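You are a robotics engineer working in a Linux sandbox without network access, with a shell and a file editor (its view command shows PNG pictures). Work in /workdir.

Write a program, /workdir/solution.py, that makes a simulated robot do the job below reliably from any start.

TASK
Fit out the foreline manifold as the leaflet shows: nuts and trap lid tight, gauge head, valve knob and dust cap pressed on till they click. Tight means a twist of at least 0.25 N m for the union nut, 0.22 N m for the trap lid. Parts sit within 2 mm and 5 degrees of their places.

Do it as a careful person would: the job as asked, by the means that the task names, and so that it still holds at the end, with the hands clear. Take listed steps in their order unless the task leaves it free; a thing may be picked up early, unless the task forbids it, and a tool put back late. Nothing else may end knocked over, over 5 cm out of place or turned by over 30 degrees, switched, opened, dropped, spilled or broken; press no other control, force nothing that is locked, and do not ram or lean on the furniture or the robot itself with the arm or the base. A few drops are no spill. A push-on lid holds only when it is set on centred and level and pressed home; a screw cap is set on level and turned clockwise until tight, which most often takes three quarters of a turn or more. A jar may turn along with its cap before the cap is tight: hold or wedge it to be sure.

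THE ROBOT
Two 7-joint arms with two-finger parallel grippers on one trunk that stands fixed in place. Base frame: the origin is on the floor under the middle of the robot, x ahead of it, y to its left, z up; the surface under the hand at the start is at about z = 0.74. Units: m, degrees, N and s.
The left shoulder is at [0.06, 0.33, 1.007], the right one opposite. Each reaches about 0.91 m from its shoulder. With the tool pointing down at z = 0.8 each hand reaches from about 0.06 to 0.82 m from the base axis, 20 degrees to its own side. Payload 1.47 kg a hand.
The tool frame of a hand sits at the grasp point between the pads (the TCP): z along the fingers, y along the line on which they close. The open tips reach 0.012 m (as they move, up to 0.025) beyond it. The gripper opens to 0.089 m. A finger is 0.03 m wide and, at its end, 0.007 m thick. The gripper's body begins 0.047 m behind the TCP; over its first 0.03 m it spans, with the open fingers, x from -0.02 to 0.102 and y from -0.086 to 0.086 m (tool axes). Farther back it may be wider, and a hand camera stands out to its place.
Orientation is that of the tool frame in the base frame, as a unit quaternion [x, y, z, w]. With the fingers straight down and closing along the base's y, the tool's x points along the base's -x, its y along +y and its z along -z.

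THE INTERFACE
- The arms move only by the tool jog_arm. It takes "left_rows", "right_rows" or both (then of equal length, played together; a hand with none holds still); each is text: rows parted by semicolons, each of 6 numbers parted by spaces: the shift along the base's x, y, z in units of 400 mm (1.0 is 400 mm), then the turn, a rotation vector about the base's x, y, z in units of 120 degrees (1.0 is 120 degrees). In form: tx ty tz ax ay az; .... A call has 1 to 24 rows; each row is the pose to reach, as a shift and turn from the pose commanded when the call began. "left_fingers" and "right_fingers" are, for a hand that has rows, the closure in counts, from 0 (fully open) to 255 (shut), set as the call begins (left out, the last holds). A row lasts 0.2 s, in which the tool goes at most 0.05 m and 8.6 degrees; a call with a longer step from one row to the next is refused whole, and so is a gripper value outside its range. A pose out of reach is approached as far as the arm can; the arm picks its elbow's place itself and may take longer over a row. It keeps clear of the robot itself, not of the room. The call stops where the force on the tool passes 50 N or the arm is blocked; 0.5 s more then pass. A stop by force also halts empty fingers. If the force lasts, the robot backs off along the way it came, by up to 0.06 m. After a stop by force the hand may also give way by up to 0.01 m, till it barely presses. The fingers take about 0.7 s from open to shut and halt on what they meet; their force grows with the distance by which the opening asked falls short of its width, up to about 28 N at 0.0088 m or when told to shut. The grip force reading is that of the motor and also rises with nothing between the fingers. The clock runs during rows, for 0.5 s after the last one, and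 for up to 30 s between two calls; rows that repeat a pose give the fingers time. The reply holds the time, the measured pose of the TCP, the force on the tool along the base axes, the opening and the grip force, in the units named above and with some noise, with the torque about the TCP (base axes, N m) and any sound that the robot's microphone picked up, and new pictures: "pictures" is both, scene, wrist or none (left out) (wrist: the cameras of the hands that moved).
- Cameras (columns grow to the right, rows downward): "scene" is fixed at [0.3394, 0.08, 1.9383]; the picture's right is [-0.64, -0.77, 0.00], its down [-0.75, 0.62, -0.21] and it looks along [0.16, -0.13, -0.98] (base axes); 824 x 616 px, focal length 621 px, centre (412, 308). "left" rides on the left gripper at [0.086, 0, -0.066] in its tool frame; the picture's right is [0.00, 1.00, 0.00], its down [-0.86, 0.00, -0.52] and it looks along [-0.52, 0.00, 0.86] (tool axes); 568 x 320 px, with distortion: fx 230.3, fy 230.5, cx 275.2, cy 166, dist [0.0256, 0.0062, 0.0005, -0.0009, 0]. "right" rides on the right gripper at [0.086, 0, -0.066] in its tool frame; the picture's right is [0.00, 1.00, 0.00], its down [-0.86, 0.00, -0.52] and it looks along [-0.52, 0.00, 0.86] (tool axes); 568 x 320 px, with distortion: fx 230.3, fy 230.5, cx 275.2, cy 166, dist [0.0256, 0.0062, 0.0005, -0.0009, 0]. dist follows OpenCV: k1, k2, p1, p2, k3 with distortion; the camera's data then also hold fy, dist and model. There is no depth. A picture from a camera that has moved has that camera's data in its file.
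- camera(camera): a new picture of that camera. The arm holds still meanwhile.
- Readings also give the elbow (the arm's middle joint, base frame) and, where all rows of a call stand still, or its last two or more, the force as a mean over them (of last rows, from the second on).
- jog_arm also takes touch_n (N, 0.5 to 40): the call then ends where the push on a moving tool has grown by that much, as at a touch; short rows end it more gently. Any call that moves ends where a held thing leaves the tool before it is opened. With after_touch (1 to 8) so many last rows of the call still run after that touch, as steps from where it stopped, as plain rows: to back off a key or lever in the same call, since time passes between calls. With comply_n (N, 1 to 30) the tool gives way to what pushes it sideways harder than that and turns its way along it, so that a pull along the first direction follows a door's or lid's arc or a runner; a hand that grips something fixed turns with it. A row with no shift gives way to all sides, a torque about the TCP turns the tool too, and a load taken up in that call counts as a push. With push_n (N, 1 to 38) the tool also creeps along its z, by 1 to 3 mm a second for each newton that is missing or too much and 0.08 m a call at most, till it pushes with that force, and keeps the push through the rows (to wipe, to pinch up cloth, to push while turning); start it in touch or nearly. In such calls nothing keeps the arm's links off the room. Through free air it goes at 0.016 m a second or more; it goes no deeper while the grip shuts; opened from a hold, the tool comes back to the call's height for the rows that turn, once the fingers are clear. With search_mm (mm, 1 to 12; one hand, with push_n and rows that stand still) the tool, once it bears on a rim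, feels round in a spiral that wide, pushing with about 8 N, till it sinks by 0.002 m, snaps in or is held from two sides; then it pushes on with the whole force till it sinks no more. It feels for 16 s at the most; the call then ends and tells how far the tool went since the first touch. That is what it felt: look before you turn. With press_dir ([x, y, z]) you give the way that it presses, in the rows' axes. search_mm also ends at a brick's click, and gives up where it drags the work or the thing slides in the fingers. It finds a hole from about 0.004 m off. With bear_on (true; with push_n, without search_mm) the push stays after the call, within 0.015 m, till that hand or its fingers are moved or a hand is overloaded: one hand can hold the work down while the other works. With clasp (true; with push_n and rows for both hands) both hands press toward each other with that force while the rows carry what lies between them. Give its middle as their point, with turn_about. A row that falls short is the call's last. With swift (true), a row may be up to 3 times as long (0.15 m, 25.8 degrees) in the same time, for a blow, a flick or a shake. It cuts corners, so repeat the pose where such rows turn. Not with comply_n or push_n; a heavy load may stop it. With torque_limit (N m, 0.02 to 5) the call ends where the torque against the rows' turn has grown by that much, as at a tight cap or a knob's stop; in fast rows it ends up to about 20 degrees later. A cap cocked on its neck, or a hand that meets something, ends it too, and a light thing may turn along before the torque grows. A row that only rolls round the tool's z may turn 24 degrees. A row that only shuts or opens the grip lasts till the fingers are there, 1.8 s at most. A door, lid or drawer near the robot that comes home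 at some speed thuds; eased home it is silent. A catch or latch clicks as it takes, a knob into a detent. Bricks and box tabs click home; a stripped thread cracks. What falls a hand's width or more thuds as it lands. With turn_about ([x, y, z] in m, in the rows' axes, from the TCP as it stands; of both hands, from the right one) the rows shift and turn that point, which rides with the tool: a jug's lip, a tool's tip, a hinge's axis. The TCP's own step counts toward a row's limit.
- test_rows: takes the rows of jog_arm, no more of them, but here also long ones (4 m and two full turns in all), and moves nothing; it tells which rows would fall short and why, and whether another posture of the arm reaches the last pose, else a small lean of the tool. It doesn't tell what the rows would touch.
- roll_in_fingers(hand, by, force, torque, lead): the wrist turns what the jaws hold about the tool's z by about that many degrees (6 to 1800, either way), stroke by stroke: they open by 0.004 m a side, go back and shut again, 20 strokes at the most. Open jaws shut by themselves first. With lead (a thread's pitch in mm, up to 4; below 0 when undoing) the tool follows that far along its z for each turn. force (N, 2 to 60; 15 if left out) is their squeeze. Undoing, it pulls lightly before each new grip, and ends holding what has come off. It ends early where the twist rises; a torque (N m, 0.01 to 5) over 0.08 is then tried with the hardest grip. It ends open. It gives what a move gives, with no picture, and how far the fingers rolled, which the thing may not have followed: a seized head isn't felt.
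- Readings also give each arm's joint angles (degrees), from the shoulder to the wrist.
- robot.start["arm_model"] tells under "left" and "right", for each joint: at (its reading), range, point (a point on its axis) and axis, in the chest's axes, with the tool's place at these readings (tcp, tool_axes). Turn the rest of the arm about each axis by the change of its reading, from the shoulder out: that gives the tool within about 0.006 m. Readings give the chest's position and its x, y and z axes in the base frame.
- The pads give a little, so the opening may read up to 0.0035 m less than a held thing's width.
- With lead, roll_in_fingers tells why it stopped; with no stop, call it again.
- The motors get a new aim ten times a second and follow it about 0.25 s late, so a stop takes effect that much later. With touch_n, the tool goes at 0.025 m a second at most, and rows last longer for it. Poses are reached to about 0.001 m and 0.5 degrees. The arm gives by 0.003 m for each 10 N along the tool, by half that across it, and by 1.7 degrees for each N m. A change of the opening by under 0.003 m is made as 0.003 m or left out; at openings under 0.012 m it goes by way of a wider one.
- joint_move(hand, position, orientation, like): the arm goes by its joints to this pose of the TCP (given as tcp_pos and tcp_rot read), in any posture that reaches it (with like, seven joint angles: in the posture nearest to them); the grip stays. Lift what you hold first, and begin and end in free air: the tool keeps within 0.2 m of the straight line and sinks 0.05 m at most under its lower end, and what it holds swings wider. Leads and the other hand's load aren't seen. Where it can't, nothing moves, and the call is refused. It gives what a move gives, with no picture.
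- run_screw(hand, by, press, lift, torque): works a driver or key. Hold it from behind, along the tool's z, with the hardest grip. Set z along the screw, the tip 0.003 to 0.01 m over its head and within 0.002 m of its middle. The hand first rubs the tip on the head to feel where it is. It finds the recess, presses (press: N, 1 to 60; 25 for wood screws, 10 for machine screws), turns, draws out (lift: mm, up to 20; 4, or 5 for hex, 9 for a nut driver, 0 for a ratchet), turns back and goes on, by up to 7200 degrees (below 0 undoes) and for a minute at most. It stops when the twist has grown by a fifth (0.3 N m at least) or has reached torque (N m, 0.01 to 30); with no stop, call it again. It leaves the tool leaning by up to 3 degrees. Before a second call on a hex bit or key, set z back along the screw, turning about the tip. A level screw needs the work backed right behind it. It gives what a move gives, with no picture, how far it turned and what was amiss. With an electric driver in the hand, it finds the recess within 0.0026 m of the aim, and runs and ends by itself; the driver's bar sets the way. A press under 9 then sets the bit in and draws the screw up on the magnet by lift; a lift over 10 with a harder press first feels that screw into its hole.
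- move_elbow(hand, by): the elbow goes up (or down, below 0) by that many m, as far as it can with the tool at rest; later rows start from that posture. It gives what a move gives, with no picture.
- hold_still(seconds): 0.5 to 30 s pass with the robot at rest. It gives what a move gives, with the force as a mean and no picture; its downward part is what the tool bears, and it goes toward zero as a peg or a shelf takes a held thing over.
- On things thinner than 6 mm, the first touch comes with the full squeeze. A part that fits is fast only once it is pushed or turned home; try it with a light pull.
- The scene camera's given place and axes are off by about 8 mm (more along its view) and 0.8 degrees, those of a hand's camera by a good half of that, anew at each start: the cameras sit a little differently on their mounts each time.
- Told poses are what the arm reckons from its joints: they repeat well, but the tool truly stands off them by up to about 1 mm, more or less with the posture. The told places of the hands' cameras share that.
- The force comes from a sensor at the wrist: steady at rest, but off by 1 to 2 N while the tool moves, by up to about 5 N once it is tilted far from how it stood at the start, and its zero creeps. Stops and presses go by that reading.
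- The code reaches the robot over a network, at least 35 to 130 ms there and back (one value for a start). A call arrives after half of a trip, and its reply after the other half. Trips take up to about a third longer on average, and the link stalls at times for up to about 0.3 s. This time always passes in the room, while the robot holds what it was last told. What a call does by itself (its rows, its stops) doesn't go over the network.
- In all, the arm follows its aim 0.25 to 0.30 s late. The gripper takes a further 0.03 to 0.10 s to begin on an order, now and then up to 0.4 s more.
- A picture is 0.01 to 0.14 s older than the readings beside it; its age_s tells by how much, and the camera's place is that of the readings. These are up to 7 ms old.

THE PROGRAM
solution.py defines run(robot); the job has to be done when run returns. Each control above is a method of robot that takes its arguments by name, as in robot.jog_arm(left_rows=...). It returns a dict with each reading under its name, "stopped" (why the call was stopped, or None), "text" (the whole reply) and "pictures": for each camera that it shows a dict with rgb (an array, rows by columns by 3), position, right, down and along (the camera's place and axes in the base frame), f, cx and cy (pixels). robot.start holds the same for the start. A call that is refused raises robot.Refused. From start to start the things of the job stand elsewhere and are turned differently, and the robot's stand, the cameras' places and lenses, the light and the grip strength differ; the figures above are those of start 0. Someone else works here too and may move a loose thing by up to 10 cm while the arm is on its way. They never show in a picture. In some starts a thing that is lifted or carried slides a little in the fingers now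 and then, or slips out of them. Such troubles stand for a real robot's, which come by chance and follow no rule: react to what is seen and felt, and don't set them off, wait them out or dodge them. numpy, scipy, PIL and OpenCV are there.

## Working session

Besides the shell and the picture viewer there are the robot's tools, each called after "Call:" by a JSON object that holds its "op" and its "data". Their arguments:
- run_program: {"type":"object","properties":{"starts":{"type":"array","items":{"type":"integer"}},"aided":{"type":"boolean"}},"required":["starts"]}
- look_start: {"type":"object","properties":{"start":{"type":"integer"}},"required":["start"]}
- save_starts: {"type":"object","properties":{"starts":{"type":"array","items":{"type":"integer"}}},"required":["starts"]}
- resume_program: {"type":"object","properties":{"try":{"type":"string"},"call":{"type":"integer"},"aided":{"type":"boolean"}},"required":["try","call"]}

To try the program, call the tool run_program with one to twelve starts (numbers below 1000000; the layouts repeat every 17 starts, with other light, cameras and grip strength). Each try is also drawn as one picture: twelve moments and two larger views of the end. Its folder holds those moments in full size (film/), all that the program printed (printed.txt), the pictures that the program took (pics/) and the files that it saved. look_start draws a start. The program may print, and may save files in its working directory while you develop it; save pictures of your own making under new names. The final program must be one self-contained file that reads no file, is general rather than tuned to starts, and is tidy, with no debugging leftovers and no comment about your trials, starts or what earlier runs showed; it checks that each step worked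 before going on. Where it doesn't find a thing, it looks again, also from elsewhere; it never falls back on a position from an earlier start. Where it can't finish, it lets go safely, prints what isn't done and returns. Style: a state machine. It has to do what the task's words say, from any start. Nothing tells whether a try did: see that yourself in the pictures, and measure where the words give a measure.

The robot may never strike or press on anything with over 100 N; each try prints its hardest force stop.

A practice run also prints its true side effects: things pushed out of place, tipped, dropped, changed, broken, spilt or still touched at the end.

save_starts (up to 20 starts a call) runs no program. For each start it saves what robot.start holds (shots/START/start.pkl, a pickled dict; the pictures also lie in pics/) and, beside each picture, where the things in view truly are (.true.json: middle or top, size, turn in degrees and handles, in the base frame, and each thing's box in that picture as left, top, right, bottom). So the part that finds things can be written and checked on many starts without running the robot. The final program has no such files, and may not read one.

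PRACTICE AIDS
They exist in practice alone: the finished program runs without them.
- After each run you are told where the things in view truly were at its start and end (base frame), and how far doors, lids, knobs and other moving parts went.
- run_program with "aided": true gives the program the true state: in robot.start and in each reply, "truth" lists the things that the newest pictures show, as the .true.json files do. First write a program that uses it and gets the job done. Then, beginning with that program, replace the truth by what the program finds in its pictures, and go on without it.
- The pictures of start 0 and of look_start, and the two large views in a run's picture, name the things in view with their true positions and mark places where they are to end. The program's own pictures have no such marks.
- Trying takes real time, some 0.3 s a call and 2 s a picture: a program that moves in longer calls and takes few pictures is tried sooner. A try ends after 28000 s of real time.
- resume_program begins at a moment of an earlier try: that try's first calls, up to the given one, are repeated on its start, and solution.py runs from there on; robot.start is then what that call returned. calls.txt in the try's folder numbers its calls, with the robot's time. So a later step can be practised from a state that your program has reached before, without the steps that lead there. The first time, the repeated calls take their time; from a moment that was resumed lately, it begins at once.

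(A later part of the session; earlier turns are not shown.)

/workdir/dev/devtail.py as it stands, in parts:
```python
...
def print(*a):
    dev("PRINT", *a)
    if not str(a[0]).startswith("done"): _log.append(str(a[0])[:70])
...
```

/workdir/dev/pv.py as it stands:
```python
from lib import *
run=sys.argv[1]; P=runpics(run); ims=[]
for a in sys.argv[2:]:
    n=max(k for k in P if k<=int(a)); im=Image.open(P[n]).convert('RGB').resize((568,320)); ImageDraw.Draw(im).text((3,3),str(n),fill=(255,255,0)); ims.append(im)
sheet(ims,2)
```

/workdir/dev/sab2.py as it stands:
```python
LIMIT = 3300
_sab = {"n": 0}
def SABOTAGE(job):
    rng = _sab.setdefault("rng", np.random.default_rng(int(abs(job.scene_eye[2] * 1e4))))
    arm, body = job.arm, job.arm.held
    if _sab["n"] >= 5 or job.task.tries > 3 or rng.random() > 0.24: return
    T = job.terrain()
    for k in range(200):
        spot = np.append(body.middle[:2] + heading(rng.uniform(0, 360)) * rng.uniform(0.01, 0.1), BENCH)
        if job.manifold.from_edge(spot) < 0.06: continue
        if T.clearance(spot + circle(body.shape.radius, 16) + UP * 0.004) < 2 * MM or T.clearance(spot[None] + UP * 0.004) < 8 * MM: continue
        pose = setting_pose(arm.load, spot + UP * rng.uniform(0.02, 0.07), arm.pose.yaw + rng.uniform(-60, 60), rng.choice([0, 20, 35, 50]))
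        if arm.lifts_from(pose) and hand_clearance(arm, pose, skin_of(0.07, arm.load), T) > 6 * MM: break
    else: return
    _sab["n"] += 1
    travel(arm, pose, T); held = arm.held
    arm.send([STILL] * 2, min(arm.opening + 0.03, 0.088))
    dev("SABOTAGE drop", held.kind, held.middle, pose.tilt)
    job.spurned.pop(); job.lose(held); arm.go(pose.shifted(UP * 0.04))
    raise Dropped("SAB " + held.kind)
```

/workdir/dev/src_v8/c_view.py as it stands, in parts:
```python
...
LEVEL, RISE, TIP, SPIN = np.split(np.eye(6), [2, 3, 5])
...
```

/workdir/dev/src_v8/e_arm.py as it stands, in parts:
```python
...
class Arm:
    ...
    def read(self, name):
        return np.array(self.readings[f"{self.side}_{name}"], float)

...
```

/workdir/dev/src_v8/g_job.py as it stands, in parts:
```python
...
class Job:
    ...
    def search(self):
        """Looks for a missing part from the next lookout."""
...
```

```bash
cd /workdir/dev; grep -vE " (PUSH|TURN|NUDGE|JUMP|ELBOW) " ../runs/032_start160/log.txt | awk '$1>=170' | grep -vE "STATE (choose|approach|take|carry|seat|check|tick_off)" | cut -c1-230 | head -150
```

```text
 170  263.1 LEVEL 0.7404 [0.  0.2 0.6] [-0.0001 -0.0001 -0.004 ]
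 172  265.8 HELD small ring w 0.0347 [-0.6 -0.  26.5]
 177  274.1 SEAT small ring [0. 0.] depth -2.2 [-0.12 -0.26]
 181  278.2 CHECK small ring [-0.04 -0.71  0.05] lean 0.7 q 0.70
 181  278.2 PRINT done: small ring on the gauge port
 181  278.2 CHOSE small ring on the vent port right [ 0.6174 -0.0433  0.74  ] lean 0 yaw -3 tilt 0 clr 9.2 cost 7.3  0
 184  281.8 SEEN [('union nut', [0.4897, -0.0159], 0, 0.96, 0.61, 1.0), ('small ring', [0.6174, -0.0437], 0, 0.81, 0.71, 1.0)]
 184  281.8 AGAIN [-0.  -0.4  0. ] 9.2
 189  292.6 LEVEL 0.7404 [0.  0.1 0.5] [ 0.0002  0.0005 -0.004 ]
 191  294.7 HELD small ring w 0.0339 [ 0.3  0.  26.5]
 197  305.0 SEAT small ring [0. 0.] depth -2.0 [0.38 0.04]
 201  309.0 CHECK small ring [ 0.01  1.05 -0.14] lean 0.3 q 0.74
 201  309.0 PRINT done: small ring on the vent port
 201  309.0 CHOSE small ring on the spare port left [0.7303 0.1248 0.74  ] lean 0 yaw 63 tilt 0 clr 21.6 cost 4.4 relay 0
 206  321.1 SEEN [('union nut', [0.7366, 0.2252], 0, 1.04, 0.45, 0.84), ('small ring', [0.733, 0.1256], 0, 1.01, 0.64, 1.0)]
 206  321.1 AGAIN [2.7 0.7 0. ] 21.0
 209  330.1 LEVEL 0.741 [-0.2 -0.5  0.8] [ 0.0008 -0.0006 -0.0034]
 211  332.6 HELD small ring w 0.0353 [-0.8  0.  26.6]
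 211  332.6 STATE set_down small ring on the spare port left
 214  336.6 SEEN []
 216  341.5 DOWN True [0.5682 0.1576 0.7409] 0 0 80 [ 31.1  30.1 -13.1 112.5  10.8  38.7  72.1]
 218  344.1 CHOSE small ring on the spare port right [0.5682 0.1576 0.74  ] lean 0 yaw 154 tilt 0 clr 27.8 cost 4.3  0
 224  356.8 SEEN [('small ring', [0.5678, 0.1578], 0, 1.08, 0.71, 1.0), ('gauge head', [0.4828, 0.0817], 0, 0.72, 0.61, 0.45)]
 224  356.8 AGAIN [-0.4  0.2  0. ] 27.4
 227  365.6 LEVEL 0.7402 [0.1 0.1 1.2] [-0.0002  0.0001 -0.0042]
 229  368.4 HELD small ring w 0.0353 [-0.   0.1 26.5]
 235  378.2 SEAT small ring [0. 0.] depth -2.0 [ 0.67 -0.16]
 239  382.4 CHECK small ring [ 0.49 -0.35 -0.02] lean 0.2 q 0.70
 239  382.4 PRINT done: small ring on the spare port
 239  382.4 CHOSE small ring on the pump port right [ 0.7665 -0.1038  0.74  ] lean 0 yaw 38 tilt 10 clr 9.2 cost 10.0 relay 10
 244  389.0 SEEN [('small ring', [0.7672, -0.1048], 0, 1.04, 0.71, 1.0)]
 244  389.0 AGAIN [ 0.7 -1.   0. ] 8.5
 247  395.8 LEVEL 0.7401 [0.3 0.3 0.8] [ 0.0003 -0.     -0.0033]
 249  398.0 HELD small ring w 0.0343 [-7.6  0.2 28. ]
 249  398.0 STATE set_down small ring on the pump port right
 254  404.9 SEEN [('gauge head', [0.4821, 0.0814], 0, 0.99, 0.64, 0.88)]
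 256  410.0 DOWN True [0.5685 0.1577 0.74  ] 0 10 0 [42.2 53.7  2.3 72.4 -2.5 43.9  1.4]
 258  412.6 CHOSE small ring on the pump port right [0.5685 0.1577 0.74  ] lean 0 yaw 44 tilt 0 clr 58.3 cost 3.8  0
 261  418.0 SEEN [('small ring', [0.5682, 0.1585], 0, 1.01, 0.7, 1.0), ('gauge head', [0.482, 0.0821], 0, 0.99, 0.61, 1.0), ('union nut', [0.6203, 0.2851], 0, 1.03, 0.62, 0.98)]
 261  418.0 AGAIN [-0.3  0.8  0. ] 59.0
 264  426.9 LEVEL 0.7404 [-0.3  0.   0.9] [ 0.0002  0.0002 -0.004 ]
 266  429.6 HELD small ring w 0.0339 [ 0.6 -0.  26.4]
 272  440.6 SEAT small ring [0. 0.] depth -2.0 [ 0.22 -0.33]
 276  444.8 CHECK small ring [ 0.39 -0.47  0.06] lean 0.7 q 0.70
 276  444.8 PRINT done: small ring on the pump port
 276  444.8 CHOSE gauge tube on the gauge port right [ 0.5488 -0.3246  0.74  ] lean 0 yaw 91 tilt 0 clr 23.0 cost 3.8  0
 279  451.5 SEEN [('blanking stopper', [0.5723, -0.4352], 0, 1.02, 0.55, 1.0), ('valve housing', [0.54, -0.2498], 0, 0.94, 0.6, 1.0), ('gauge tube', [0.5463, -0.3246], 0, 0.71, 0.53, 1.0)]
 279  451.5 AGAIN [-2.5  0.   0. ] 23.0
 282  460.9 LEVEL 0.7401 [0.3 0.3 0.7] [ 0.0009  0.0002 -0.0152]
 284  463.3 HELD gauge tube w 0.0241 [ 0.5 -0.1 36.8]
 290  471.7 SABOTAGE drop gauge tube [ 0.5554 -0.356   0.7978] 35
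 291  472.8 PRINT setback: SAB gauge tube
 291  472.8 STATE search gauge tube on the gauge port right
 294  480.4 SEEN [('blanking stopper', [0.5726, -0.4346], 0, 1.03, 0.61, 1.0), ('valve knob', [0.472, -0.4534], 0, 0.99, 0.76, 1.0), ('dust cap', [0.5057, -0.3956], 0, 0.99, 0.7, 1.0), ('valve housing', [0.5401, -0.2496], 0, 0.98,
 294  480.4 CHOSE gauge tube on the gauge port right [ 0.5376 -0.3201  0.74  ] lean 0 yaw 41 tilt 0 clr 16.0 cost 4.1  0
 296  492.6 SEEN [('dust cap', [0.5053, -0.396], 0, 0.99, 0.69, 1.0), ('gauge tube', [0.5374, -0.3205], 0, 0.86, 0.61, 1.0)]
 296  492.6 AGAIN [-0.2 -0.4  0. ] 16.3
 299  508.8 LEVEL 0.7403 [0.2 0.2 0.1] [ 0.0002 -0.     -0.015 ]
 301  511.8 HELD gauge tube w 0.0241 [ 0.4 -0.1 36.6]
 307  519.9 SABOTAGE drop gauge tube [ 0.5404 -0.3349  0.8048] 20
 308  521.1 PRINT setback: SAB gauge tube
 308  521.1 STATE search gauge tube on the gauge port right
 311  526.8 SEEN [('blanking stopper', [0.5726, -0.4349], 0, 1.04, 0.61, 1.0), ('valve knob', [0.472, -0.4536], 0, 0.98, 0.75, 1.0), ('valve housing', [0.5399, -0.2489], 0, 1.0, 0.63, 1.0), ('dust cap', [0.5056, -0.3958], 0, 0.96,
 311  526.8 STATE search gauge tube on the gauge port right
 313  537.5 SEEN [('trap lid', [0.6755, -0.457], 0, 1.08, 0.55, 1.0), ('blanking stopper', [0.5728, -0.4351], 0, 1.02, 0.72, 1.0), ('valve knob', [0.4715, -0.4544], 0, 1.01, 0.7, 1.0), ('valve housing', [0.5408, -0.2486], 0, 0.98,
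 313  537.5 CHOSE valve housing on the vent port right [ 0.5408 -0.2486  0.74  ] lean 0 yaw 120 tilt 0 clr 15.2 cost 4.0  0
 315  552.9 SEEN [('valve housing', [0.5397, -0.2491], 0, 0.9, 0.52, 1.0), ('gauge tube', [0.6202, -0.279], 103, 0.79, 0.42, 1.0)]
 315  552.9 AGAIN [-1.1 -0.5  0. ] 16.1
 318  568.0 LEVEL 0.7404 [0.2 0.  0.2] [-0.0004  0.0001 -0.0148]
 320  570.5 HELD valve housing w 0.0241 [ 0.2 -0.1 36.7]
 325  578.3 SEAT valve housing [0. 0.] depth 5.3 [ 0.74 -0.09]
 329  582.7 CHECK valve housing [ 1.06 -0.28 -0.01] lean 0.5 q 0.66
 329  582.7 PRINT done: valve housing on the vent port
 329  582.7 CHOSE blanking stopper on the spare port right [ 0.5728 -0.4351  0.74  ] lean 0 yaw 88 tilt 0 clr 21.4 cost 3.8  0
 332  588.5 SEEN [('valve knob', [0.4713, -0.4538], 0, 1.0, 0.68, 1.0), ('blanking stopper', [0.572, -0.4346], 0, 0.99, 0.62, 1.0), ('dust cap', [0.5048, -0.3954], 0, 0.82, 0.7, 0.57), ('trap lid', [0.6755, -0.4578], 0, 0.85, 0.63
 332  588.5 AGAIN [-0.8  0.5  0. ] 21.6
 335  607.1 LEVEL 0.7404 [-0.4  0.2  1. ] [ 0.0004 -0.0006 -0.013 ]
 337  609.3 HELD blanking stopper w 0.0196 [-0.2  0.  34.6]
 343  617.1 SABOTAGE drop blanking stopper [ 0.6199 -0.3857  0.7848] 20
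 344  618.3 PRINT setback: SAB blanking stopper
 344  618.3 STATE search blanking stopper on the spare port right
 347  624.7 SEEN [('trap lid', [0.6759, -0.4577], 0, 1.0, 0.46, 1.0), ('blanking stopper', [0.6142, -0.3691], 0, 1.02, 0.61, 1.0), ('dust cap', [0.5055, -0.3958], 0, 1.0, 0.72, 1.0), ('valve knob', [0.4721, -0.4538], 0, 0.98, 0.78
 347  624.7 CHOSE blanking stopper on the spare port right [ 0.6142 -0.3691  0.74  ] lean 0 yaw -104 tilt 0 clr 18.3 cost 4.6  0
 349  634.6 SEEN [('trap lid', [0.6744, -0.4573], 0, 1.02, 0.46, 0.84), ('blanking stopper', [0.6138, -0.3692], 0, 1.01, 0.59, 1.0), ('gauge tube', [0.6201, -0.277], 103, 0.81, 0.53, 0.89), ('dust cap', [0.5047, -0.396], 0, 0.81, 
 349  634.6 AGAIN [-0.4 -0.1  0. ] 18.4
 352  656.9 LEVEL 0.7403 [0.2 0.4 0.7] [ 0.0002  0.0001 -0.013 ]
 354  659.0 HELD blanking stopper w 0.0199 [-0.6  0.  34.7]
 359  667.0 SEAT blanking stopper [0. 0.] depth 4.7 [0.62 0.73]
 363  671.2 CHECK blanking stopper [ 0.15  0.67 -0.15] lean 1.2 q 0.61
 363  671.2 PRINT done: blanking stopper on the spare port
 363  671.2 CHOSE hose nozzle on the pump port right [ 0.7458 -0.2886  0.74  ] lean 0 yaw -27 tilt 0 clr 6.0 cost 10.5  0
 366  675.3 SEEN [('hose nozzle', [0.7456, -0.2895], 0, 0.84, 0.55, 1.0), ('gauge tube', [0.6197, -0.2767], 103, 0.77, 0.47, 0.83)]
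 366  675.3 AGAIN [-0.2 -0.9  0. ] 6.0
 369  690.7 LEVEL 0.7401 [0.2 0.3 0.6] [-0.0002 -0.0003 -0.0131]
 371  692.9 HELD hose nozzle w 0.0241 [-0.6  0.1 34.9]
 376  701.8 SEAT hose nozzle [0. 0.] depth 6.7 [ 1.4  -0.24]
 378  705.4 PRINT setback: the hose nozzle on the pump port does not go on
 378  705.4 STATE set_down hose nozzle on the pump port right
 382  710.1 SEEN []
 383  715.6 DOWN True [ 0.55   -0.1841  0.7493] 0 0 -80 [ 23.7  23.5  -7.3 119.1   4.8  37.4  76.7]
 385  718.1 CHOSE hose nozzle on the pump port right [ 0.55   -0.1841  0.74  ] lean 0 yaw -63 tilt 0 clr 28.7 cost 3.8  0
 387  722.6 SEEN [('union nut', [0.4886, -0.1046], 0, 0.94, 0.63, 1.0), ('gauge tube', [0.6203, -0.2796], 103, 0.87, 0.52, 1.0), ('hose nozzle', [0.5434, -0.1827], 0, 0.77, 0.3, 1.0)]
 387  722.6 AGAIN [-6.6  1.4  0. ] 28.7
 390  743.4 LEVEL 0.7404 [0.2 0.2 0.5] [ 0.0004 -0.0002 -0.0128]
 393  747.1 PRINT setback: the fingers shut to 40 mm on the hose nozzle
 393  747.1 STATE search hose nozzle on the pump port right
 396  752.2 SEEN [('union nut', [0.4903, -0.0148], 0, 1.04, 0.66, 1.0), ('dust cap', [0.5054, -0.3966], 0, 1.0, 0.72, 1.0), ('union nut', [0.4893, -0.1045], 0, 0.99, 0.63, 1.0), ('hose nozzle', [0.5398, -0.1837], 0, 0.88, 0.48, 1.
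 396  752.2 CHOSE hose nozzle on the pump port right [ 0.5398 -0.1837  0.74  ] lean 0 yaw -13 tilt 0 clr 16.3 cost 4.0  0
 398  764.1 SEEN [('union nut', [0.4893, -0.1047], 0, 1.01, 0.5, 1.0), ('hose nozzle', [0.5418, -0.1862], 0, 0.81, 0.31, 1.0)]
 398  764.1 AGAIN [ 2.  -2.5  0. ] 15.1
 401  776.8 LEVEL 0.7403 [-0.1  0.2  0.9] [ 0.0005 -0.0004 -0.0129]
 404  780.4 PRINT setback: the fingers shut to 34 mm on the hose nozzle
 404  780.4 STATE search hose nozzle on the pump port right
 407  784.0 SEEN [('union nut', [0.4901, -0.0148], 0, 1.04, 0.67, 1.0), ('dust cap', [0.5056, -0.3964], 0, 1.0, 0.74, 1.0), ('union nut', [0.4892, -0.1045], 0, 0.99, 0.65, 1.0), ('hose nozzle', [0.5417, -0.1826], 0, 0.91, 0.47, 1.
 407  784.0 CHOSE hose nozzle on the pump port right [ 0.5417 -0.1826  0.74  ] lean 0 yaw 47 tilt 0 clr 18.7 cost 4.0  0
 409  794.5 SEEN [('union nut', [0.4888, -0.104], 0, 0.99, 0.65, 0.92), ('hose nozzle', [0.5404, -0.1766], 0, 0.74, 0.34, 1.0)]
 409  794.5 AGAIN [-1.4  6.   0. ] 18.1
 412  810.4 LEVEL 0.7403 [0.3 0.1 0.6] [ 0.0002 -0.0002 -0.013 ]
 415  815.2 PRINT setback: the fingers shut to 35 mm on the hose nozzle
 415  815.2 STATE search hose nozzle on the pump port right
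 418  818.8 SEEN [('union nut', [0.4903, -0.0153], 0, 1.03, 0.66, 1.0), ('dust cap', [0.5057, -0.3969], 0, 1.0, 0.73, 1.0), ('union nut', [0.4894, -0.1049], 0, 0.98, 0.63, 1.0), ('hose nozzle', [0.5391, -0.1809], 0, 0.92, 0.46, 1.
 418  818.8 CHOSE hose nozzle on the pump port right [ 0.5391 -0.1809  0.74  ] lean 0 yaw 87 tilt 0 clr 33.5 cost 4.3  0
 420  827.8 SEEN [('gauge tube', [0.6204, -0.2791], 103, 0.84, 0.44, 0.81), ('hose nozzle', [0.5377, -0.1802], 0, 0.8, 0.31, 1.0), ('union nut', [0.4891, -0.1045], 0, 0.63, 0.66, 0.4)]
 420  827.8 AGAIN [-1.5  0.7  0. ] 32.7
 423  844.1 LEVEL 0.7405 [-0.2  0.2  1.1] [ 0.0004 -0.0002 -0.0127]
 425  847.1 HELD hose nozzle w 0.0234 [-0.6 -0.2 39.2]
 430  854.9 SEAT hose nozzle [0. 0.] depth 0.8 [0.47 0.24]
 431  857.5 PRINT setback: the hose nozzle on the pump port does not go on
 431  857.5 STATE set_down hose nozzle on the pump port right
 435  862.2 SEEN [('union nut', [0.4896, -0.105], 0, 1.01, 0.53, 0.73), ('valve knob', [0.5363, -0.1767], 0, 0.89, 0.47, 0.76)]
 435  862.2 PRINT setback: something stands where the bench seemed free
 435  862.2 STATE set_down hose nozzle on the pump port right
 437  868.0 SEEN [('gauge head', [0.4831, 0.0815], 0, 1.03, 0.58, 1.0)]
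 439  873.5 DOWN False [0.5674 0.1578 0.7356] 0 0 80 [ 34.   64.5  21.   51.3 -20.4  67.1 -72.2]
 440  874.7 PRINT setback: the bench is not free there
 440  874.7 STATE set_down hose nozzle on the pump port right
 442  877.2 SEEN [('gauge head', [0.4832, 0.0824], 0, 0.96, 0.54, 1.0), ('union nut', [0.4904, -0.0162], 0, 1.06, 0.61, 1.0)]
 444  883.1 DOWN False [0.5683 0.067  0.7364] 1 0 80 [ 23.3  49.1  20.6  79.8 -19.4  54.6 -69.5]
 445  884.4 PRINT setback: the bench is not free there
 445  884.4 STATE set_down hose nozzle on the pump port right
 447  887.2 SEEN [('union nut', [0.4895, -0.1052], 0, 1.04, 0.58, 1.0), ('union nut', [0.4906, -0.0154], 0, 1.02, 0.53, 1.0)]
 449  894.6 DOWN False [ 0.5678 -0.0582  0.7361] 1 0 80 [ 11.1  36.3  19.3 101.8 -15.7  44.7 -69.8]
 450  895.8 PRINT setback: the bench is not free there
 450  895.8 STATE set_down hose nozzle on the pump port right
 452  900.3 SEEN [('trap lid', [0.6751, -0.4574], 0, 1.04, 0.44, 1.0), ('dust cap', [0.5053, -0.3961], 0, 0.99, 0.68, 1.0), ('valve knob', [0.4742, -0.4518], 0, 0.93, 0.31, 1.0)]
 454  907.5 DOWN False [ 0.5861 -0.4188  0.7363] 1 0 80 [-15.6  28.    6.5 113.4  -5.2  38.9 -76.5]
 455  908.7 PRINT setback: the bench is not free there
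 455  908.7 STATE set_down hose nozzle on the pump port right
 457  911.4 SEEN [('gauge tube', [0.6206, -0.2776], 103, 0.85, 0.43, 0.9)]
 459  918.4 DOWN False [ 0.5137 -0.3112  0.7362] 0 0 80 [-10.   16.8  12.1 132.   -6.7  31.8 -75. ]
```

View /workdir/runs/032_start160/film.png

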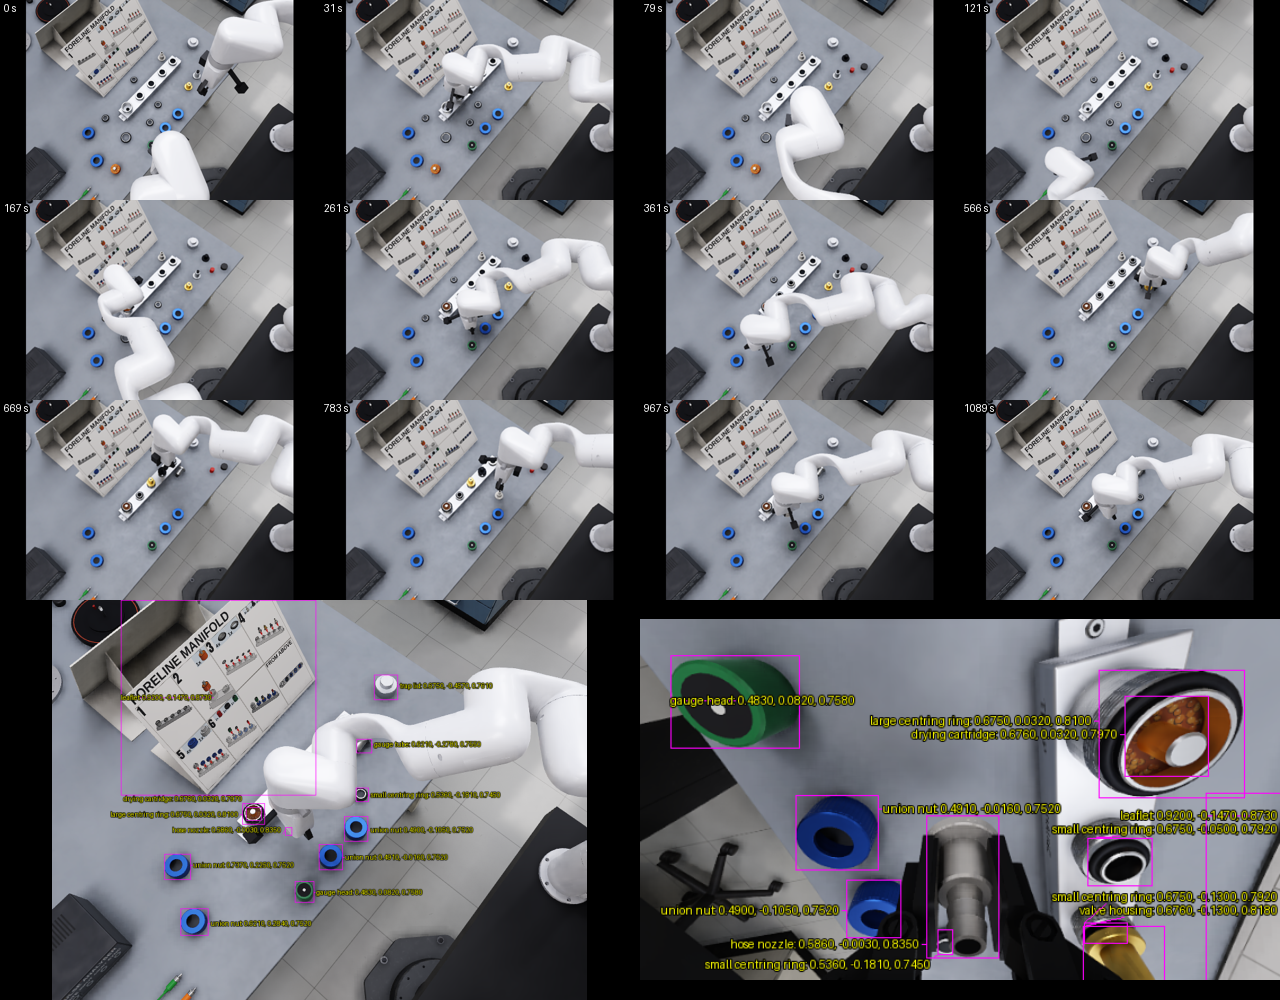

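```bash
cd /workdir/dev && sed -n '364,384p' ../runs/032_start160/calls.log | cut -c1-330; python pv.py 032_start160 366 382 387 435
```

```text
364 673.3 jog_arm {'right_rows': 5, 'right_fingers': 95} [0.7458, -0.2882, 0.8557] [-0.528, 0.849, 0.002, -0.003] [0.2, 0.3, 0.3] [-0.03, 0.03, 0.01] 0.0556 [12.6, 53.6, -17.5, 56.7, 14.7, 72.0, 113.5] [0.3229, -0.2881, 1.1399] 
365 674.5 jog_arm {'right_rows': 3} [0.7455, -0.2886, 0.8238] [-0.525, 0.851, -0.001, 0.0] [0.2, 0.3, 0.2] [-0.03, 0.03, 0.02] 0.0556 [13.1, 54.5, -17.3, 60.6, 15.3, 66.8, 113.4] [0.3241, -0.2851, 1.136] 
366 675.3 jog_arm {'pictures': 'wrist', 'right_rows': 1} [0.7455, -0.2886, 0.8239] [-0.525, 0.851, -0.001, 0.0] [0.2, 0.3, 0.3] [-0.03, 0.03, 0.02] 0.0556 [13.1, 54.5, -17.3, 60.6, 15.3, 66.8, 113.4] [0.3241, -0.2851, 1.136] 
367 686.0 jog_arm {'right_rows': 14, 'right_fingers': 95} [0.7458, -0.2891, 0.8233] [0.974, -0.228, -0.001, 0.0] [-0.1, 0.3, 0.2] [-0.03, -0.02, 0.01] 0.0556 [4.3, 53.7, -1.7, 60.3, 1.5, 66.2, 29.0] [0.326, -0.3111, 1.1378] 
368 689.0 jog_arm {'touch_n': 4, 'right_rows': 12} [0.7454, -0.2898, 0.7654] [0.974, -0.228, -0.002, 0.0] [0.4, 0.4, 0.2] [-0.05, 0.06, 0.02] 0.0556 [4.3, 58.0, -1.7, 62.3, 1.7, 59.9, 29.0] [0.3359, -0.3111, 1.1178] 
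369 690.7 jog_arm {'touch_n': 3, 'right_rows': 7} [0.7454, -0.2898, 0.7618] [0.973, -0.233, -0.001, 0.0] [0.2, 0.3, 0.6] [-0.04, 0.04, 0.02] 0.0556 [4.4, 58.3, -1.7, 62.3, 1.8, 59.5, 29.4] [0.3359, -0.3111, 1.116] ["stopped in row 6 (right hand): the force on the tool changed by as much as was asked; the commanded pose now lies 
370 691.7 jog_arm {'right_rows': 2} [0.7466, -0.2896, 0.7757] [0.974, -0.228, 0.001, -0.001] [0.2, 0.2, 0.3] [-0.02, 0.04, 0.01] 0.0556 [4.3, 57.1, -1.7, 62.2, 1.7, 60.6, 29.0] [0.3341, -0.3112, 1.1221] 
371 692.9 jog_arm {'right_rows': 1, 'right_fingers': 254} [0.7463, -0.2894, 0.775] [0.974, -0.228, 0.001, -0.001] [0.3, 0.2, 0.0] [-0.02, 0.04, 0.01] 0.0241 [4.3, 57.1, -1.7, 62.2, 1.7, 60.6, 29.0] [0.3341, -0.3112, 1.1221] 
372 694.1 jog_arm {'right_rows': 3} [0.7461, -0.2895, 0.8513] [0.974, -0.228, 0.001, -0.001] [0.3, 0.3, 0.2] [-0.03, 0.05, 0.02] 0.0241 [4.4, 51.9, -1.8, 58.8, 1.6, 69.2, 29.0] [0.322, -0.312, 1.1461] 
373 696.9 jog_arm {'right_rows': 11} [0.6747, -0.2898, 0.8519] [0.709, -0.705, -0.001, 0.001] [0.2, 0.3, -0.1] [-0.02, 0.04, 0.02] 0.0241 [14.7, 35.6, -14.1, 87.7, 9.6, 58.1, 87.8] [0.268, -0.2888, 1.2159] 
374 698.1 jog_arm {'touch_n': 4, 'right_rows': 3} [0.6751, -0.2913, 0.8434] [0.709, -0.705, -0.001, 0.001] [0.3, 0.3, 0.3] [-0.04, 0.04, 0.01] 0.0241 [14.5, 36.2, -14.0, 88.1, 9.8, 57.0, 87.5] [0.271, -0.289, 1.2128] 
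375 699.1 jog_arm {'touch_n': 4, 'right_rows': 2} [0.6749, -0.2896, 0.8356] [0.709, -0.705, -0.001, 0.001] [0.3, 0.1, 0.0] [-0.01, 0.04, 0.02] 0.0241 [14.6, 36.8, -13.8, 88.4, 9.9, 56.1, 87.5] [0.2732, -0.2881, 1.2112] 
376 701.8 jog_arm {'touch_n': 3.5, 'right_rows': 10} [0.6764, -0.2905, 0.8319] [0.709, -0.705, 0.002, 0.0] [-0.7, -1.0, 5.4] [-0.03, 0.01, 0.02] 0.0241 [14.5, 37.3, -13.8, 88.4, 10.0, 55.4, 87.4] [0.2739, -0.2879, 1.2092] ["stopped in row 10 (right hand): the force on the tool changed by as much as was asked; the commanded pose 
377 702.8 jog_arm {'right_rows': 2} [0.6743, -0.2899, 0.8345] [0.709, -0.705, 0.0, 0.0] [0.1, 0.3, -0.2] [-0.03, 0.02, 0.01] 0.0241 [14.6, 36.7, -13.8, 88.9, 9.9, 55.6, 87.5] [0.2721, -0.2881, 1.2111] 
378 705.4 jog_arm {'right_rows': 10} [0.6745, -0.2903, 0.8496] [0.709, -0.705, 0.001, -0.001] [0.6, 0.1, -0.1] [0.0, 0.08, 0.01] 0.0241 [14.7, 35.5, -14.1, 88.2, 9.6, 57.4, 87.6] [0.2679, -0.2892, 1.216] 
379 706.5 jog_arm {'right_rows': 2} [0.6743, -0.2904, 0.8523] [0.709, -0.705, 0.001, -0.001] [0.3, 0.2, -0.2] [-0.02, 0.04, 0.01] 0.0241 [14.7, 35.3, -14.1, 88.0, 9.5, 57.8, 87.7] [0.2669, -0.289, 1.2171] 
380 708.4 jog_arm {'right_rows': 6} [0.5501, -0.1845, 0.8533] [0.85, -0.526, -0.004, 0.002] [0.3, 0.5, -0.1] [-0.06, 0.05, 0.01] 0.0241 [24.2, 16.3, -8.2, 116.2, 3.3, 48.2, 77.6] [0.183, -0.2829, 1.2741] 
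381 709.3 jog_arm {'right_rows': 2} [0.5503, -0.1856, 0.837] [0.85, -0.527, 0.002, -0.001] [0.2, 0.2, -0.2] [-0.03, 0.03, 0.01] 0.0241 [24.2, 17.5, -8.1, 117.7, 3.4, 44.8, 77.6] [0.1889, -0.28, 1.2709] 
382 710.1 jog_arm {'pictures': 'wrist', 'right_rows': 1} [0.5504, -0.1856, 0.8372] [0.85, -0.527, 0.002, -0.001] [0.1, 0.2, -0.2] [-0.03, 0.02, 0.01] 0.0241 [24.2, 17.5, -8.1, 117.7, 3.4, 44.8, 77.6] [0.1889, -0.28, 1.2709] 
383 715.6 jog_arm {'touch_n': 4, 'right_rows': 12} [0.5502, -0.1846, 0.7842] [0.85, -0.526, 0.002, -0.001] [0.3, 0.4, 0.6] [-0.02, 0.03, 0.01] 0.0241 [23.7, 23.5, -7.3, 119.1, 4.8, 37.4, 76.7] [0.2139, -0.27, 1.255] ["stopped in row 12 (right hand): the force on the tool changed by as much as was asked; the commanded pose now li
384 716.8 jog_arm {'right_rows': 1, 'right_fingers': 95} [0.5502, -0.1847, 0.7842] [0.85, -0.526, 0.002, -0.001] [0.2, 0.1, 0.2] [-0.01, 0.02, 0.01] 0.0556 [23.7, 23.5, -7.4, 119.1, 4.8, 37.4, 76.7] [0.2139, -0.27, 1.255] 
```

View /tmp/a.png

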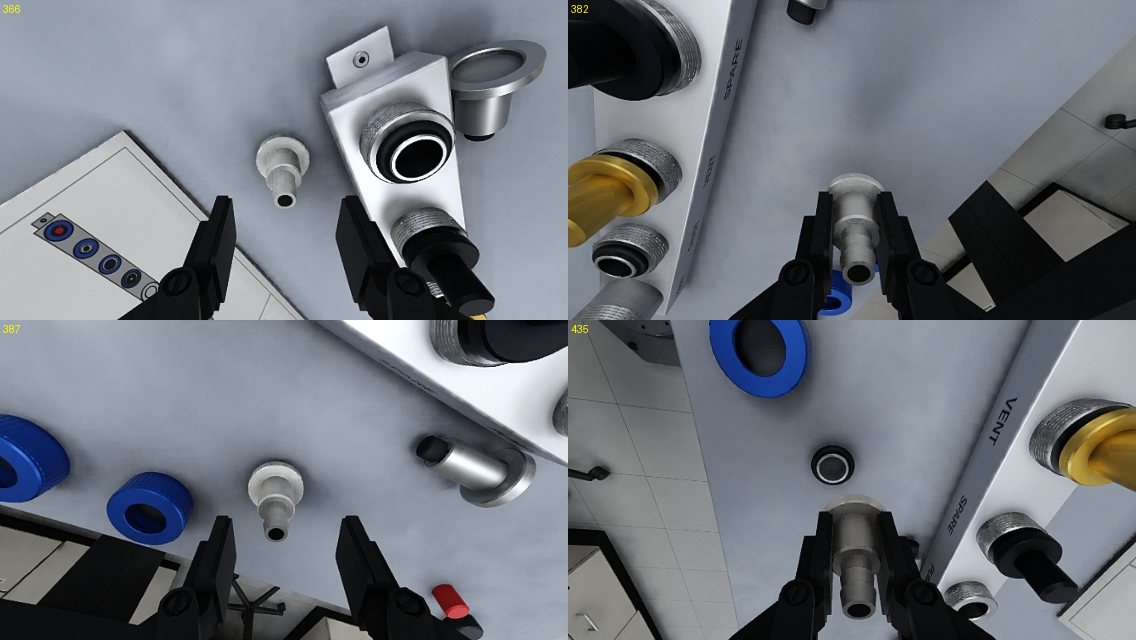

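```bash
cd /workdir/dev && cat > m1.py <<'E'
import glob,re,numpy as np,sys
ok={}
for f in sorted(sum([glob.glob('../runs/%s_start*/log.txt'%r) for r in sys.argv[1:]],[])):
    L=[l for l in open(f).read().split('\n')]; level=None
    for i,l in enumerate(L):
        if ' LEVEL ' in l: level=float(l.split()[3])
        m=re.search(r'SEAT (.*?) \[(.*?)\] depth (\S+) \[(.*?)\]',l)
        if m:
            kind=m[1]; off=np.array(m[4].split(),float); d=float(m[3])
            nxt=[x for x in L[i+1:i+40] if 'PRINT' in x or ' SEAT ' in x or 'STATE' in x][0]
            if 'does not go on' in nxt or ' SEAT ' in nxt or 'gauge' in nxt.split('STATE')[-1][:7]:
                dn=[x for x in L[i+1:i+60] if ' DOWN ' in x][:1]
                z=float(re.search(r'\[(.*?)\]',dn[0])[1].split()[2]) if dn and 'does not' in nxt else np.nan
                print(f[8:20],l.split()[0],kind,m[2],'depth',d,off,'slide %.1f'%((z-level)*1e3),nxt.split()[2:4])
            else: ok.setdefault(kind,[]).append((d,*off))
for k,v in ok.items():
    v=np.array(v); r=np.hypot(v[:,1],v[:,2]); print(k,len(v),'depth',np.percentile(v[:,0],[0,5,50,95,100]),'mean',v[:,1:].mean(0).round(2),'sd',v[:,1:].std(0).round(2),'r',np.percentile(r,[50,90,100]).round(2))
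E
python m1.py 020 024 025 026 031 032
```

```text
024_start103 512 trap lid 0. 0. depth 2.0 [-0.09 -0.31] slide 5.2 ['PRINT', 'setback:']
024_start104 245 small ring 0. 0. depth -1.2 [-0.34 -0.17] slide 0.1 ['PRINT', 'setback:']
024_start105 141 small ring 0. 0. depth -1.4 [ 0.27 -0.12] slide 0.1 ['PRINT', 'setback:']
024_start106 194 small ring 0. 0. depth -1.1 [ 0.62 -0.1 ] slide -0.1 ['PRINT', 'setback:']
024_start107 348 blanking stopper 0. 0. depth 12.8 [1.06 0.43] slide 7.4 ['PRINT', 'setback:']
024_start107 505 union nut 0. 0. depth 3.5 [0.06 0.18] slide 9.8 ['PRINT', 'setback:']
025_start113 214 small ring 0. 0. depth -0.9 [ 0.48 -0.04] slide 0.2 ['PRINT', 'setback:']
025_start118 255 small ring 0. 0. depth -1.4 [-0.05 -0.18] slide 0.2 ['PRINT', 'setback:']
025_start118 349 gauge tube 0. 0. depth 8.6 [-0.23  0.41] slide 3.4 ['PRINT', 'setback:']
025_start121 177 small ring 0. 0. depth 0.2 [-0.43 -0.31] slide 0.1 ['PRINT', 'setback:']
025_start127 550 union nut 0. 0. depth 4.5 [-0.04 -0.24] slide nan ['STATE', 'gauge']
026_start130 376 valve housing 0. 0. depth 8.4 [ 0.75 -0.61] slide 3.2 ['PRINT', 'setback:']
026_start130 569 union nut 0. 0. depth -0.3 [-0.03 -0.18] slide nan ['STATE', 'gauge']
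026_start131 444 union nut 0. 0. depth -0.9 [-0.54  0.57] slide nan ['STATE', 'gauge']
026_start133 324 hose nozzle 0. 0. depth 9.5 [-0.4 -0.2] slide 4.5 ['PRINT', 'setback:']
026_start133 347 hose nozzle 0. 0. depth 7.3 [ 0.1  -0.03] slide 2.1 ['PRINT', 'setback:']
026_start134 357 blanking stopper 0. 0. depth 10.1 [0.25 0.23] slide 5.1 ['PRINT', 'setback:']
026_start134 718 gauge head 0. 0. depth 71.8 [-0.16 -0.83] slide 17.8 ['PRINT', 'setback:']
026_start135 291 blanking stopper 0. 0. depth 9.7 [0.61 0.34] slide 4.3 ['PRINT', 'setback:']
026_start135 383 hose nozzle 0. 0. depth 6.4 [ 0.41 -0.02] slide 1.3 ['PRINT', 'setback:']
026_start135 404 hose nozzle 0. 0. depth 7.5 [0.5  0.04] slide 2.6 ['PRINT', 'setback:']
031_start140 337 hose nozzle 0. 0. depth 9.1 [-0.05 -0.01] slide 4.1 ['PRINT', 'setback:']
031_start142 289 blanking stopper 0. 0. depth 7.7 [ 0.12 -0.27] slide 2.6 ['PRINT', 'setback:']
031_start142 337 hose nozzle 0. 0. depth 8.6 [3.54 0.82] slide 1.0 ['PRINT', 'setback:']
031_start142 546 union nut 0. 0. depth 3.3 [-0.22 -0.42] slide nan ['STATE', 'gauge']
031_start142 670 gauge head 0. 0. depth 72.6 [ 0.66 -0.39] slide 17.7 ['PRINT', 'setback:']
031_start142 689 gauge head 0. 0. depth 55.9 [ 0.24 -0.56] slide 0.0 ['PRINT', 'setback:']
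031_start144 236 small ring 0. 0. depth -1.3 [0.24 0.29] slide -0.6 ['PRINT', 'setback:']
031_start145 183 small ring 0. 0. depth -1.4 [ 0.13 -0.3 ] slide 0.0 ['PRINT', 'setback:']
031_start149 490 union nut 0. 0. depth 2.7 [-0.14  0.72] slide nan ['STATE', 'gauge']
032_start152 634 union nut 0. 0. depth -0.8 [-0.32 -0.25] slide nan ['STATE', 'gauge']
032_start160 376 hose nozzle 0. 0. depth 6.7 [ 1.4  -0.24] slide 9.2 ['PRINT', 'setback:']
032_start160 430 hose nozzle 0. 0. depth 0.8 [0.47 0.24] slide -4.9 ['PRINT', 'setback:']
032_start161 340 small ring 0. 0. depth -0.2 [0.76 0.6 ] slide -0.3 ['PRINT', 'setback:']
032_start161 381 small ring 0. 0. depth -1.1 [0.23 0.01] slide nan ['SEAT', 'small']
032_start161 385 small ring 0.9 0.  depth -1.0 [ 0.63 -0.19] slide nan ['SEAT', 'small']
032_start161 389 small ring 0.  0.9 depth -0.8 [-0.03  0.54] slide nan ['SEAT', 'small']
032_start162 500 union nut 0. 0. depth 6.5 [-0.21 -1.02] slide nan ['STATE', 'gauge']
drying cartridge 60 depth [-4.8 -3.9 -2.8 -1.9 -1.8] mean [ 0.09 -0.03] sd [0.31 0.31] r [0.39 0.63 0.98]
small ring 237 depth [-3.  -2.8 -2.3 -1.7 -1.5] mean [ 0.13 -0.02] sd [0.26 0.31] r [0.38 0.64 1.19]
large ring 59 depth [-3.5  -3.2  -2.8  -1.79 -1.6 ] mean [-0.07 -0.11] sd [0.28 0.3 ] r [0.4  0.59 0.77]
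valve housing 58 depth [4.2   4.67  5.05  5.615 5.9  ] mean [0.34 0.08] sd [0.33 0.32] r [0.48 0.89 1.04]
blanking stopper 58 depth [4.    4.7   5.    5.515 5.7  ] mean [0.32 0.1 ] sd [0.32 0.35] r [0.52 0.79 1.1 ]
hose nozzle 57 depth [4.4  4.7  5.   5.52 5.7 ] mean [0.22 0.05] sd [0.29 0.36] r [0.44 0.71 1.13]
gauge tube 56 depth [4.6   4.775 5.1   5.5   5.8  ] mean [0.3  0.16] sd [0.33 0.37] r [0.58 0.81 1.21]
union nut 215 depth [-3.6  -3.2  -2.7  -1.97 -1.2 ] mean [-0.07 -0.05] sd [0.22 0.31] r [0.31 0.56 1.33]
trap lid 55 depth [-3.5  -3.26 -2.7  -1.77 -1.2 ] mean [-0.17  0.02] sd [0.31 0.36] r [0.42 0.82 1.  ]
gauge head 54 depth [54.2   54.465 55.35  56.735 60.4  ] mean [0.21 0.14] sd [0.34 0.52] r [0.55 1.03 1.4 ]
valve knob 54 depth [41.8   41.965 48.9   49.735 50.8  ] mean [ 0.74 -0.16] sd [0.44 0.56] r [0.92 1.59 2.06]
dust cap 54 depth [35.6   35.865 36.35  36.8   39.5  ] mean [0.28 0.01] sd [0.4  0.47] r [0.56 1.01 1.41]
```

```bash
cd /workdir/dev && sed -n '332,344p' ../runs/031_start142/calls.log | cut -c1-420; sed -n '376p' ../runs/032_start160/calls.log | cut -c200-600;  sed -n '376,393p' ../runs/032_start161/calls.log | cut -c1-140; sed -n '374,376p' ../runs/032_start160/calls.txt | cut -c1-900
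```

```text
332 586.7 jog_arm {'right_rows': 1, 'right_fingers': 254} [0.7194, -0.4489, 0.7746] [0.71, 0.705, 0.004, -0.003] [0.6, 0.4, -0.3] [-0.07, 0.08, -0.01] 0.0234 [-12.4, 52.8, 3.2, 70.2, -2.3, 57.1, -98.9] [0.319, -0.3839, 1.143] 
333 588.0 jog_arm {'right_rows': 3} [0.72, -0.4493, 0.8518] [0.71, 0.705, -0.001, 0.001] [0.3, 0.3, -0.3] [-0.06, 0.05, -0.02] 0.0234 [-12.2, 47.2, 3.3, 67.0, -2.8, 65.9, -98.5] [0.3062, -0.3801, 1.168] 
334 590.1 jog_arm {'right_rows': 6} [0.6237, -0.2892, 0.8511] [0.705, 0.71, 0.001, -0.001] [0.4, 0.6, -0.5] [-0.1, 0.08, -0.01] 0.0234 [-2.1, 25.5, 7.1, 103.0, -3.7, 51.8, -83.8] [0.233, -0.33, 1.2489] 
335 591.2 jog_arm {'touch_n': 4, 'right_rows': 2} [0.6248, -0.2902, 0.8435] [0.705, 0.71, 0.001, -0.001] [0.5, 0.4, -0.2] [-0.07, 0.07, -0.01] 0.0234 [-2.1, 26.2, 7.0, 103.2, -3.8, 50.8, -83.9] [0.236, -0.33, 1.2468] 
336 592.6 jog_arm {'touch_n': 4, 'right_rows': 3} [0.6241, -0.2896, 0.8347] [0.705, 0.71, 0.0, 0.003] [0.4, 0.5, -0.5] [-0.08, 0.07, -0.01] 0.0234 [-1.8, 26.8, 6.8, 103.9, -4.4, 49.3, -83.3] [0.2391, -0.3289, 1.2448] 
337 595.0 jog_arm {'touch_n': 3.5, 'right_rows': 9} [0.6276, -0.2885, 0.8333] [0.704, 0.71, 0.001, 0.005] [-0.6, 0.3, 9.6] [0.26, 1.36, -0.08] 0.0245 [-1.7, 27.3, 6.8, 103.5, -4.5, 48.9, -83.3] [0.2408, -0.3289, 1.2431] ["stopped in row 9 (right hand): the force on the tool changed by as much as was asked; the commanded pose now lies on the row's line, as far along as the tool got"]
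338 595.9 jog_arm {'right_rows': 1} [0.6225, -0.2888, 0.832] [0.704, 0.71, -0.001, -0.004] [4.8, 1.2, -1.3] [-0.05, -0.06, -0.02] 0.0241 [-2.2, 27.1, 7.1, 103.9, -3.8, 49.6, -83.8] [0.24, -0.3302, 1.2438] 
339 598.6 jog_arm {'right_rows': 10} [0.621, -0.2895, 0.8468] [0.705, 0.71, -0.004, -0.001] [0.3, 0.4, -0.6] [-0.07, 0.05, -0.02] 0.0241 [-2.0, 25.6, 7.1, 103.4, -4.1, 51.6, -83.6] [0.2341, -0.33, 1.2491] 
340 599.7 jog_arm {'right_rows': 2} [0.6212, -0.2896, 0.8532] [0.705, 0.709, 0.001, 0.0] [0.5, 0.4, -0.4] [-0.07, 0.06, -0.01] 0.0241 [-2.3, 24.8, 7.2, 103.6, -3.7, 51.8, -83.9] [0.23, -0.3301, 1.2508] 
341 601.6 jog_arm {'right_rows': 6} [0.517, -0.4355, 0.8528] [0.834, 0.551, -0.001, -0.002] [0.6, 0.7, -0.4] [-0.11, 0.09, -0.01] 0.0241 [-12.4, 9.0, -0.6, 126.1, 0.2, 45.1, -80.1] [0.1549, -0.3519, 1.288] 
342 602.7 jog_arm {'right_rows': 2} [0.5184, -0.4359, 0.8369] [0.834, 0.552, 0.003, 0.002] [0.6, 0.3, -0.2] [-0.05, 0.09, -0.01] 0.0241 [-12.5, 10.6, -0.6, 127.3, 0.4, 41.7, -80.3] [0.163, -0.353, 1.285] 
343 603.6 jog_arm {'pictures': 'wrist', 'right_rows': 1} [0.5185, -0.4359, 0.8371] [0.834, 0.552, 0.003, 0.002] [0.7, 0.4, -0.3] [-0.06, 0.11, -0.01] 0.0241 [-12.5, 10.6, -0.6, 127.3, 0.4, 41.7, -80.3] [0.163, -0.353, 1.285] 
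344 606.9 jog_arm {'touch_n': 4, 'right_rows': 12} [0.5172, -0.4358, 0.7783] [0.834, 0.552, -0.001, 0.002] [0.4, 0.3, -0.3] [-0.06, 0.06, -0.01] 0.0241 [-12.3, 18.1, -0.6, 128.8, -0.1, 33.0, -79.8] [0.1969, -0.3612, 1.2689] 
2739, -0.2879, 1.2092] ["stopped in row 10 (right hand): the force on the tool changed by as much as was asked; the commanded pose now lies on the row's line, as far along as the tool got"]
376 671.2 jog_arm {'right_rows': 4} [0.254, -0.4868, 0.8503] [0.997, -0.082, 0.0, -0.001] [0.5, -0.2, 0.0] [0.04, 0.07, -0.01] 0.0341 [-28.9
377 675.1 jog_arm {'right_rows': 16} [0.4249, -0.2885, 0.8519] [0.706, 0.708, 0.0, 0.002] [0.2, 0.0, 0.1] [0.02, 0.02, 0.0] 0.0341 [13.8, -9
378 676.2 jog_arm {'right_rows': 2} [0.4255, -0.2891, 0.8361] [0.71, 0.705, 0.002, 0.0] [0.6, 0.0, 0.1] [0.01, 0.08, 0.0] 0.0341 [13.8, -6.6
379 677.5 jog_arm {'touch_n': 4, 'right_rows': 3} [0.4245, -0.2889, 0.8274] [0.71, 0.705, 0.002, 0.0] [0.8, -0.1, 0.1] [0.03, 0.11, -0.01] 0
380 678.6 jog_arm {'touch_n': 4, 'right_rows': 2} [0.4263, -0.2883, 0.8205] [0.71, 0.705, -0.003, 0.001] [0.8, -0.2, 0.2] [0.04, 0.12, 0.0] 
381 680.8 jog_arm {'touch_n': 3.5, 'right_rows': 11} [0.4255, -0.2884, 0.8161] [0.71, 0.705, -0.003, 0.001] [0.5, -0.3, 0.0] [0.0, 0.12, 0.0
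382 681.9 jog_arm {'right_rows': 2} [0.4252, -0.2885, 0.8219] [0.71, 0.705, 0.002, -0.001] [0.5, -0.1, 0.2] [0.03, 0.08, 0.0] 0.0341 [13.8, 
383 682.8 jog_arm {'touch_n': 4, 'right_rows': 1} [0.4262, -0.2891, 0.8202] [0.71, 0.705, 0.001, -0.001] [0.5, 0.0, 0.2] [0.01, 0.08, 0.0] 0
384 683.7 jog_arm {'touch_n': 4, 'right_rows': 1} [0.4256, -0.2877, 0.8195] [0.71, 0.705, 0.002, -0.001] [0.5, 0.1, 0.3] [0.0, 0.08, 0.0] 0.
385 685.8 jog_arm {'touch_n': 3.5, 'right_rows': 10} [0.4259, -0.2886, 0.8162] [0.71, 0.705, -0.003, 0.001] [0.3, -0.1, -0.1] [0.01, 0.07, -
386 686.7 jog_arm {'right_rows': 1} [0.426, -0.2887, 0.8216] [0.71, 0.705, 0.001, -0.001] [0.5, 0.1, 0.0] [-0.01, 0.07, -0.01] 0.0341 [13.8,
387 687.6 jog_arm {'touch_n': 4, 'right_rows': 1} [0.4253, -0.2875, 0.82] [0.71, 0.705, 0.001, -0.001] [0.4, -0.1, -0.1] [0.03, 0.05, -0.01]
388 688.5 jog_arm {'touch_n': 4, 'right_rows': 1} [0.4253, -0.2873, 0.82] [0.709, 0.705, -0.002, 0.001] [0.6, -0.4, -0.1] [0.07, 0.09, -0.01
389 690.2 jog_arm {'touch_n': 3.5, 'right_rows': 10} [0.4252, -0.2879, 0.8164] [0.71, 0.705, -0.002, 0.001] [0.4, 0.0, -0.2] [0.01, 0.07, 0.
390 691.1 jog_arm {'right_rows': 1} [0.4251, -0.2878, 0.8214] [0.71, 0.705, 0.001, -0.001] [0.4, -0.1, 0.2] [0.02, 0.07, 0.0] 0.0341 [13.8, 
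391 692.0 jog_arm {'touch_n': 4, 'right_rows': 1} [0.425, -0.289, 0.8204] [0.71, 0.705, 0.001, -0.001] [0.7, -0.6, 0.0] [0.11, 0.11, 0.0] 0.
392 692.9 jog_arm {'touch_n': 4, 'right_rows': 1} [0.4241, -0.2884, 0.8195] [0.709, 0.705, -0.001, 0.005] [0.4, 0.0, 0.1] [0.01, 0.07, 0.0] 
393 695.1 jog_arm {'touch_n': 3.5, 'right_rows': 10} [0.4246, -0.2887, 0.8153] [0.709, 0.705, -0.003, 0.002] [1.0, -0.4, -0.2] [-0.01, 0.09,
374 698.1 s jog_arm
375 699.1 s jog_arm
376 701.8 s jog_arm
```

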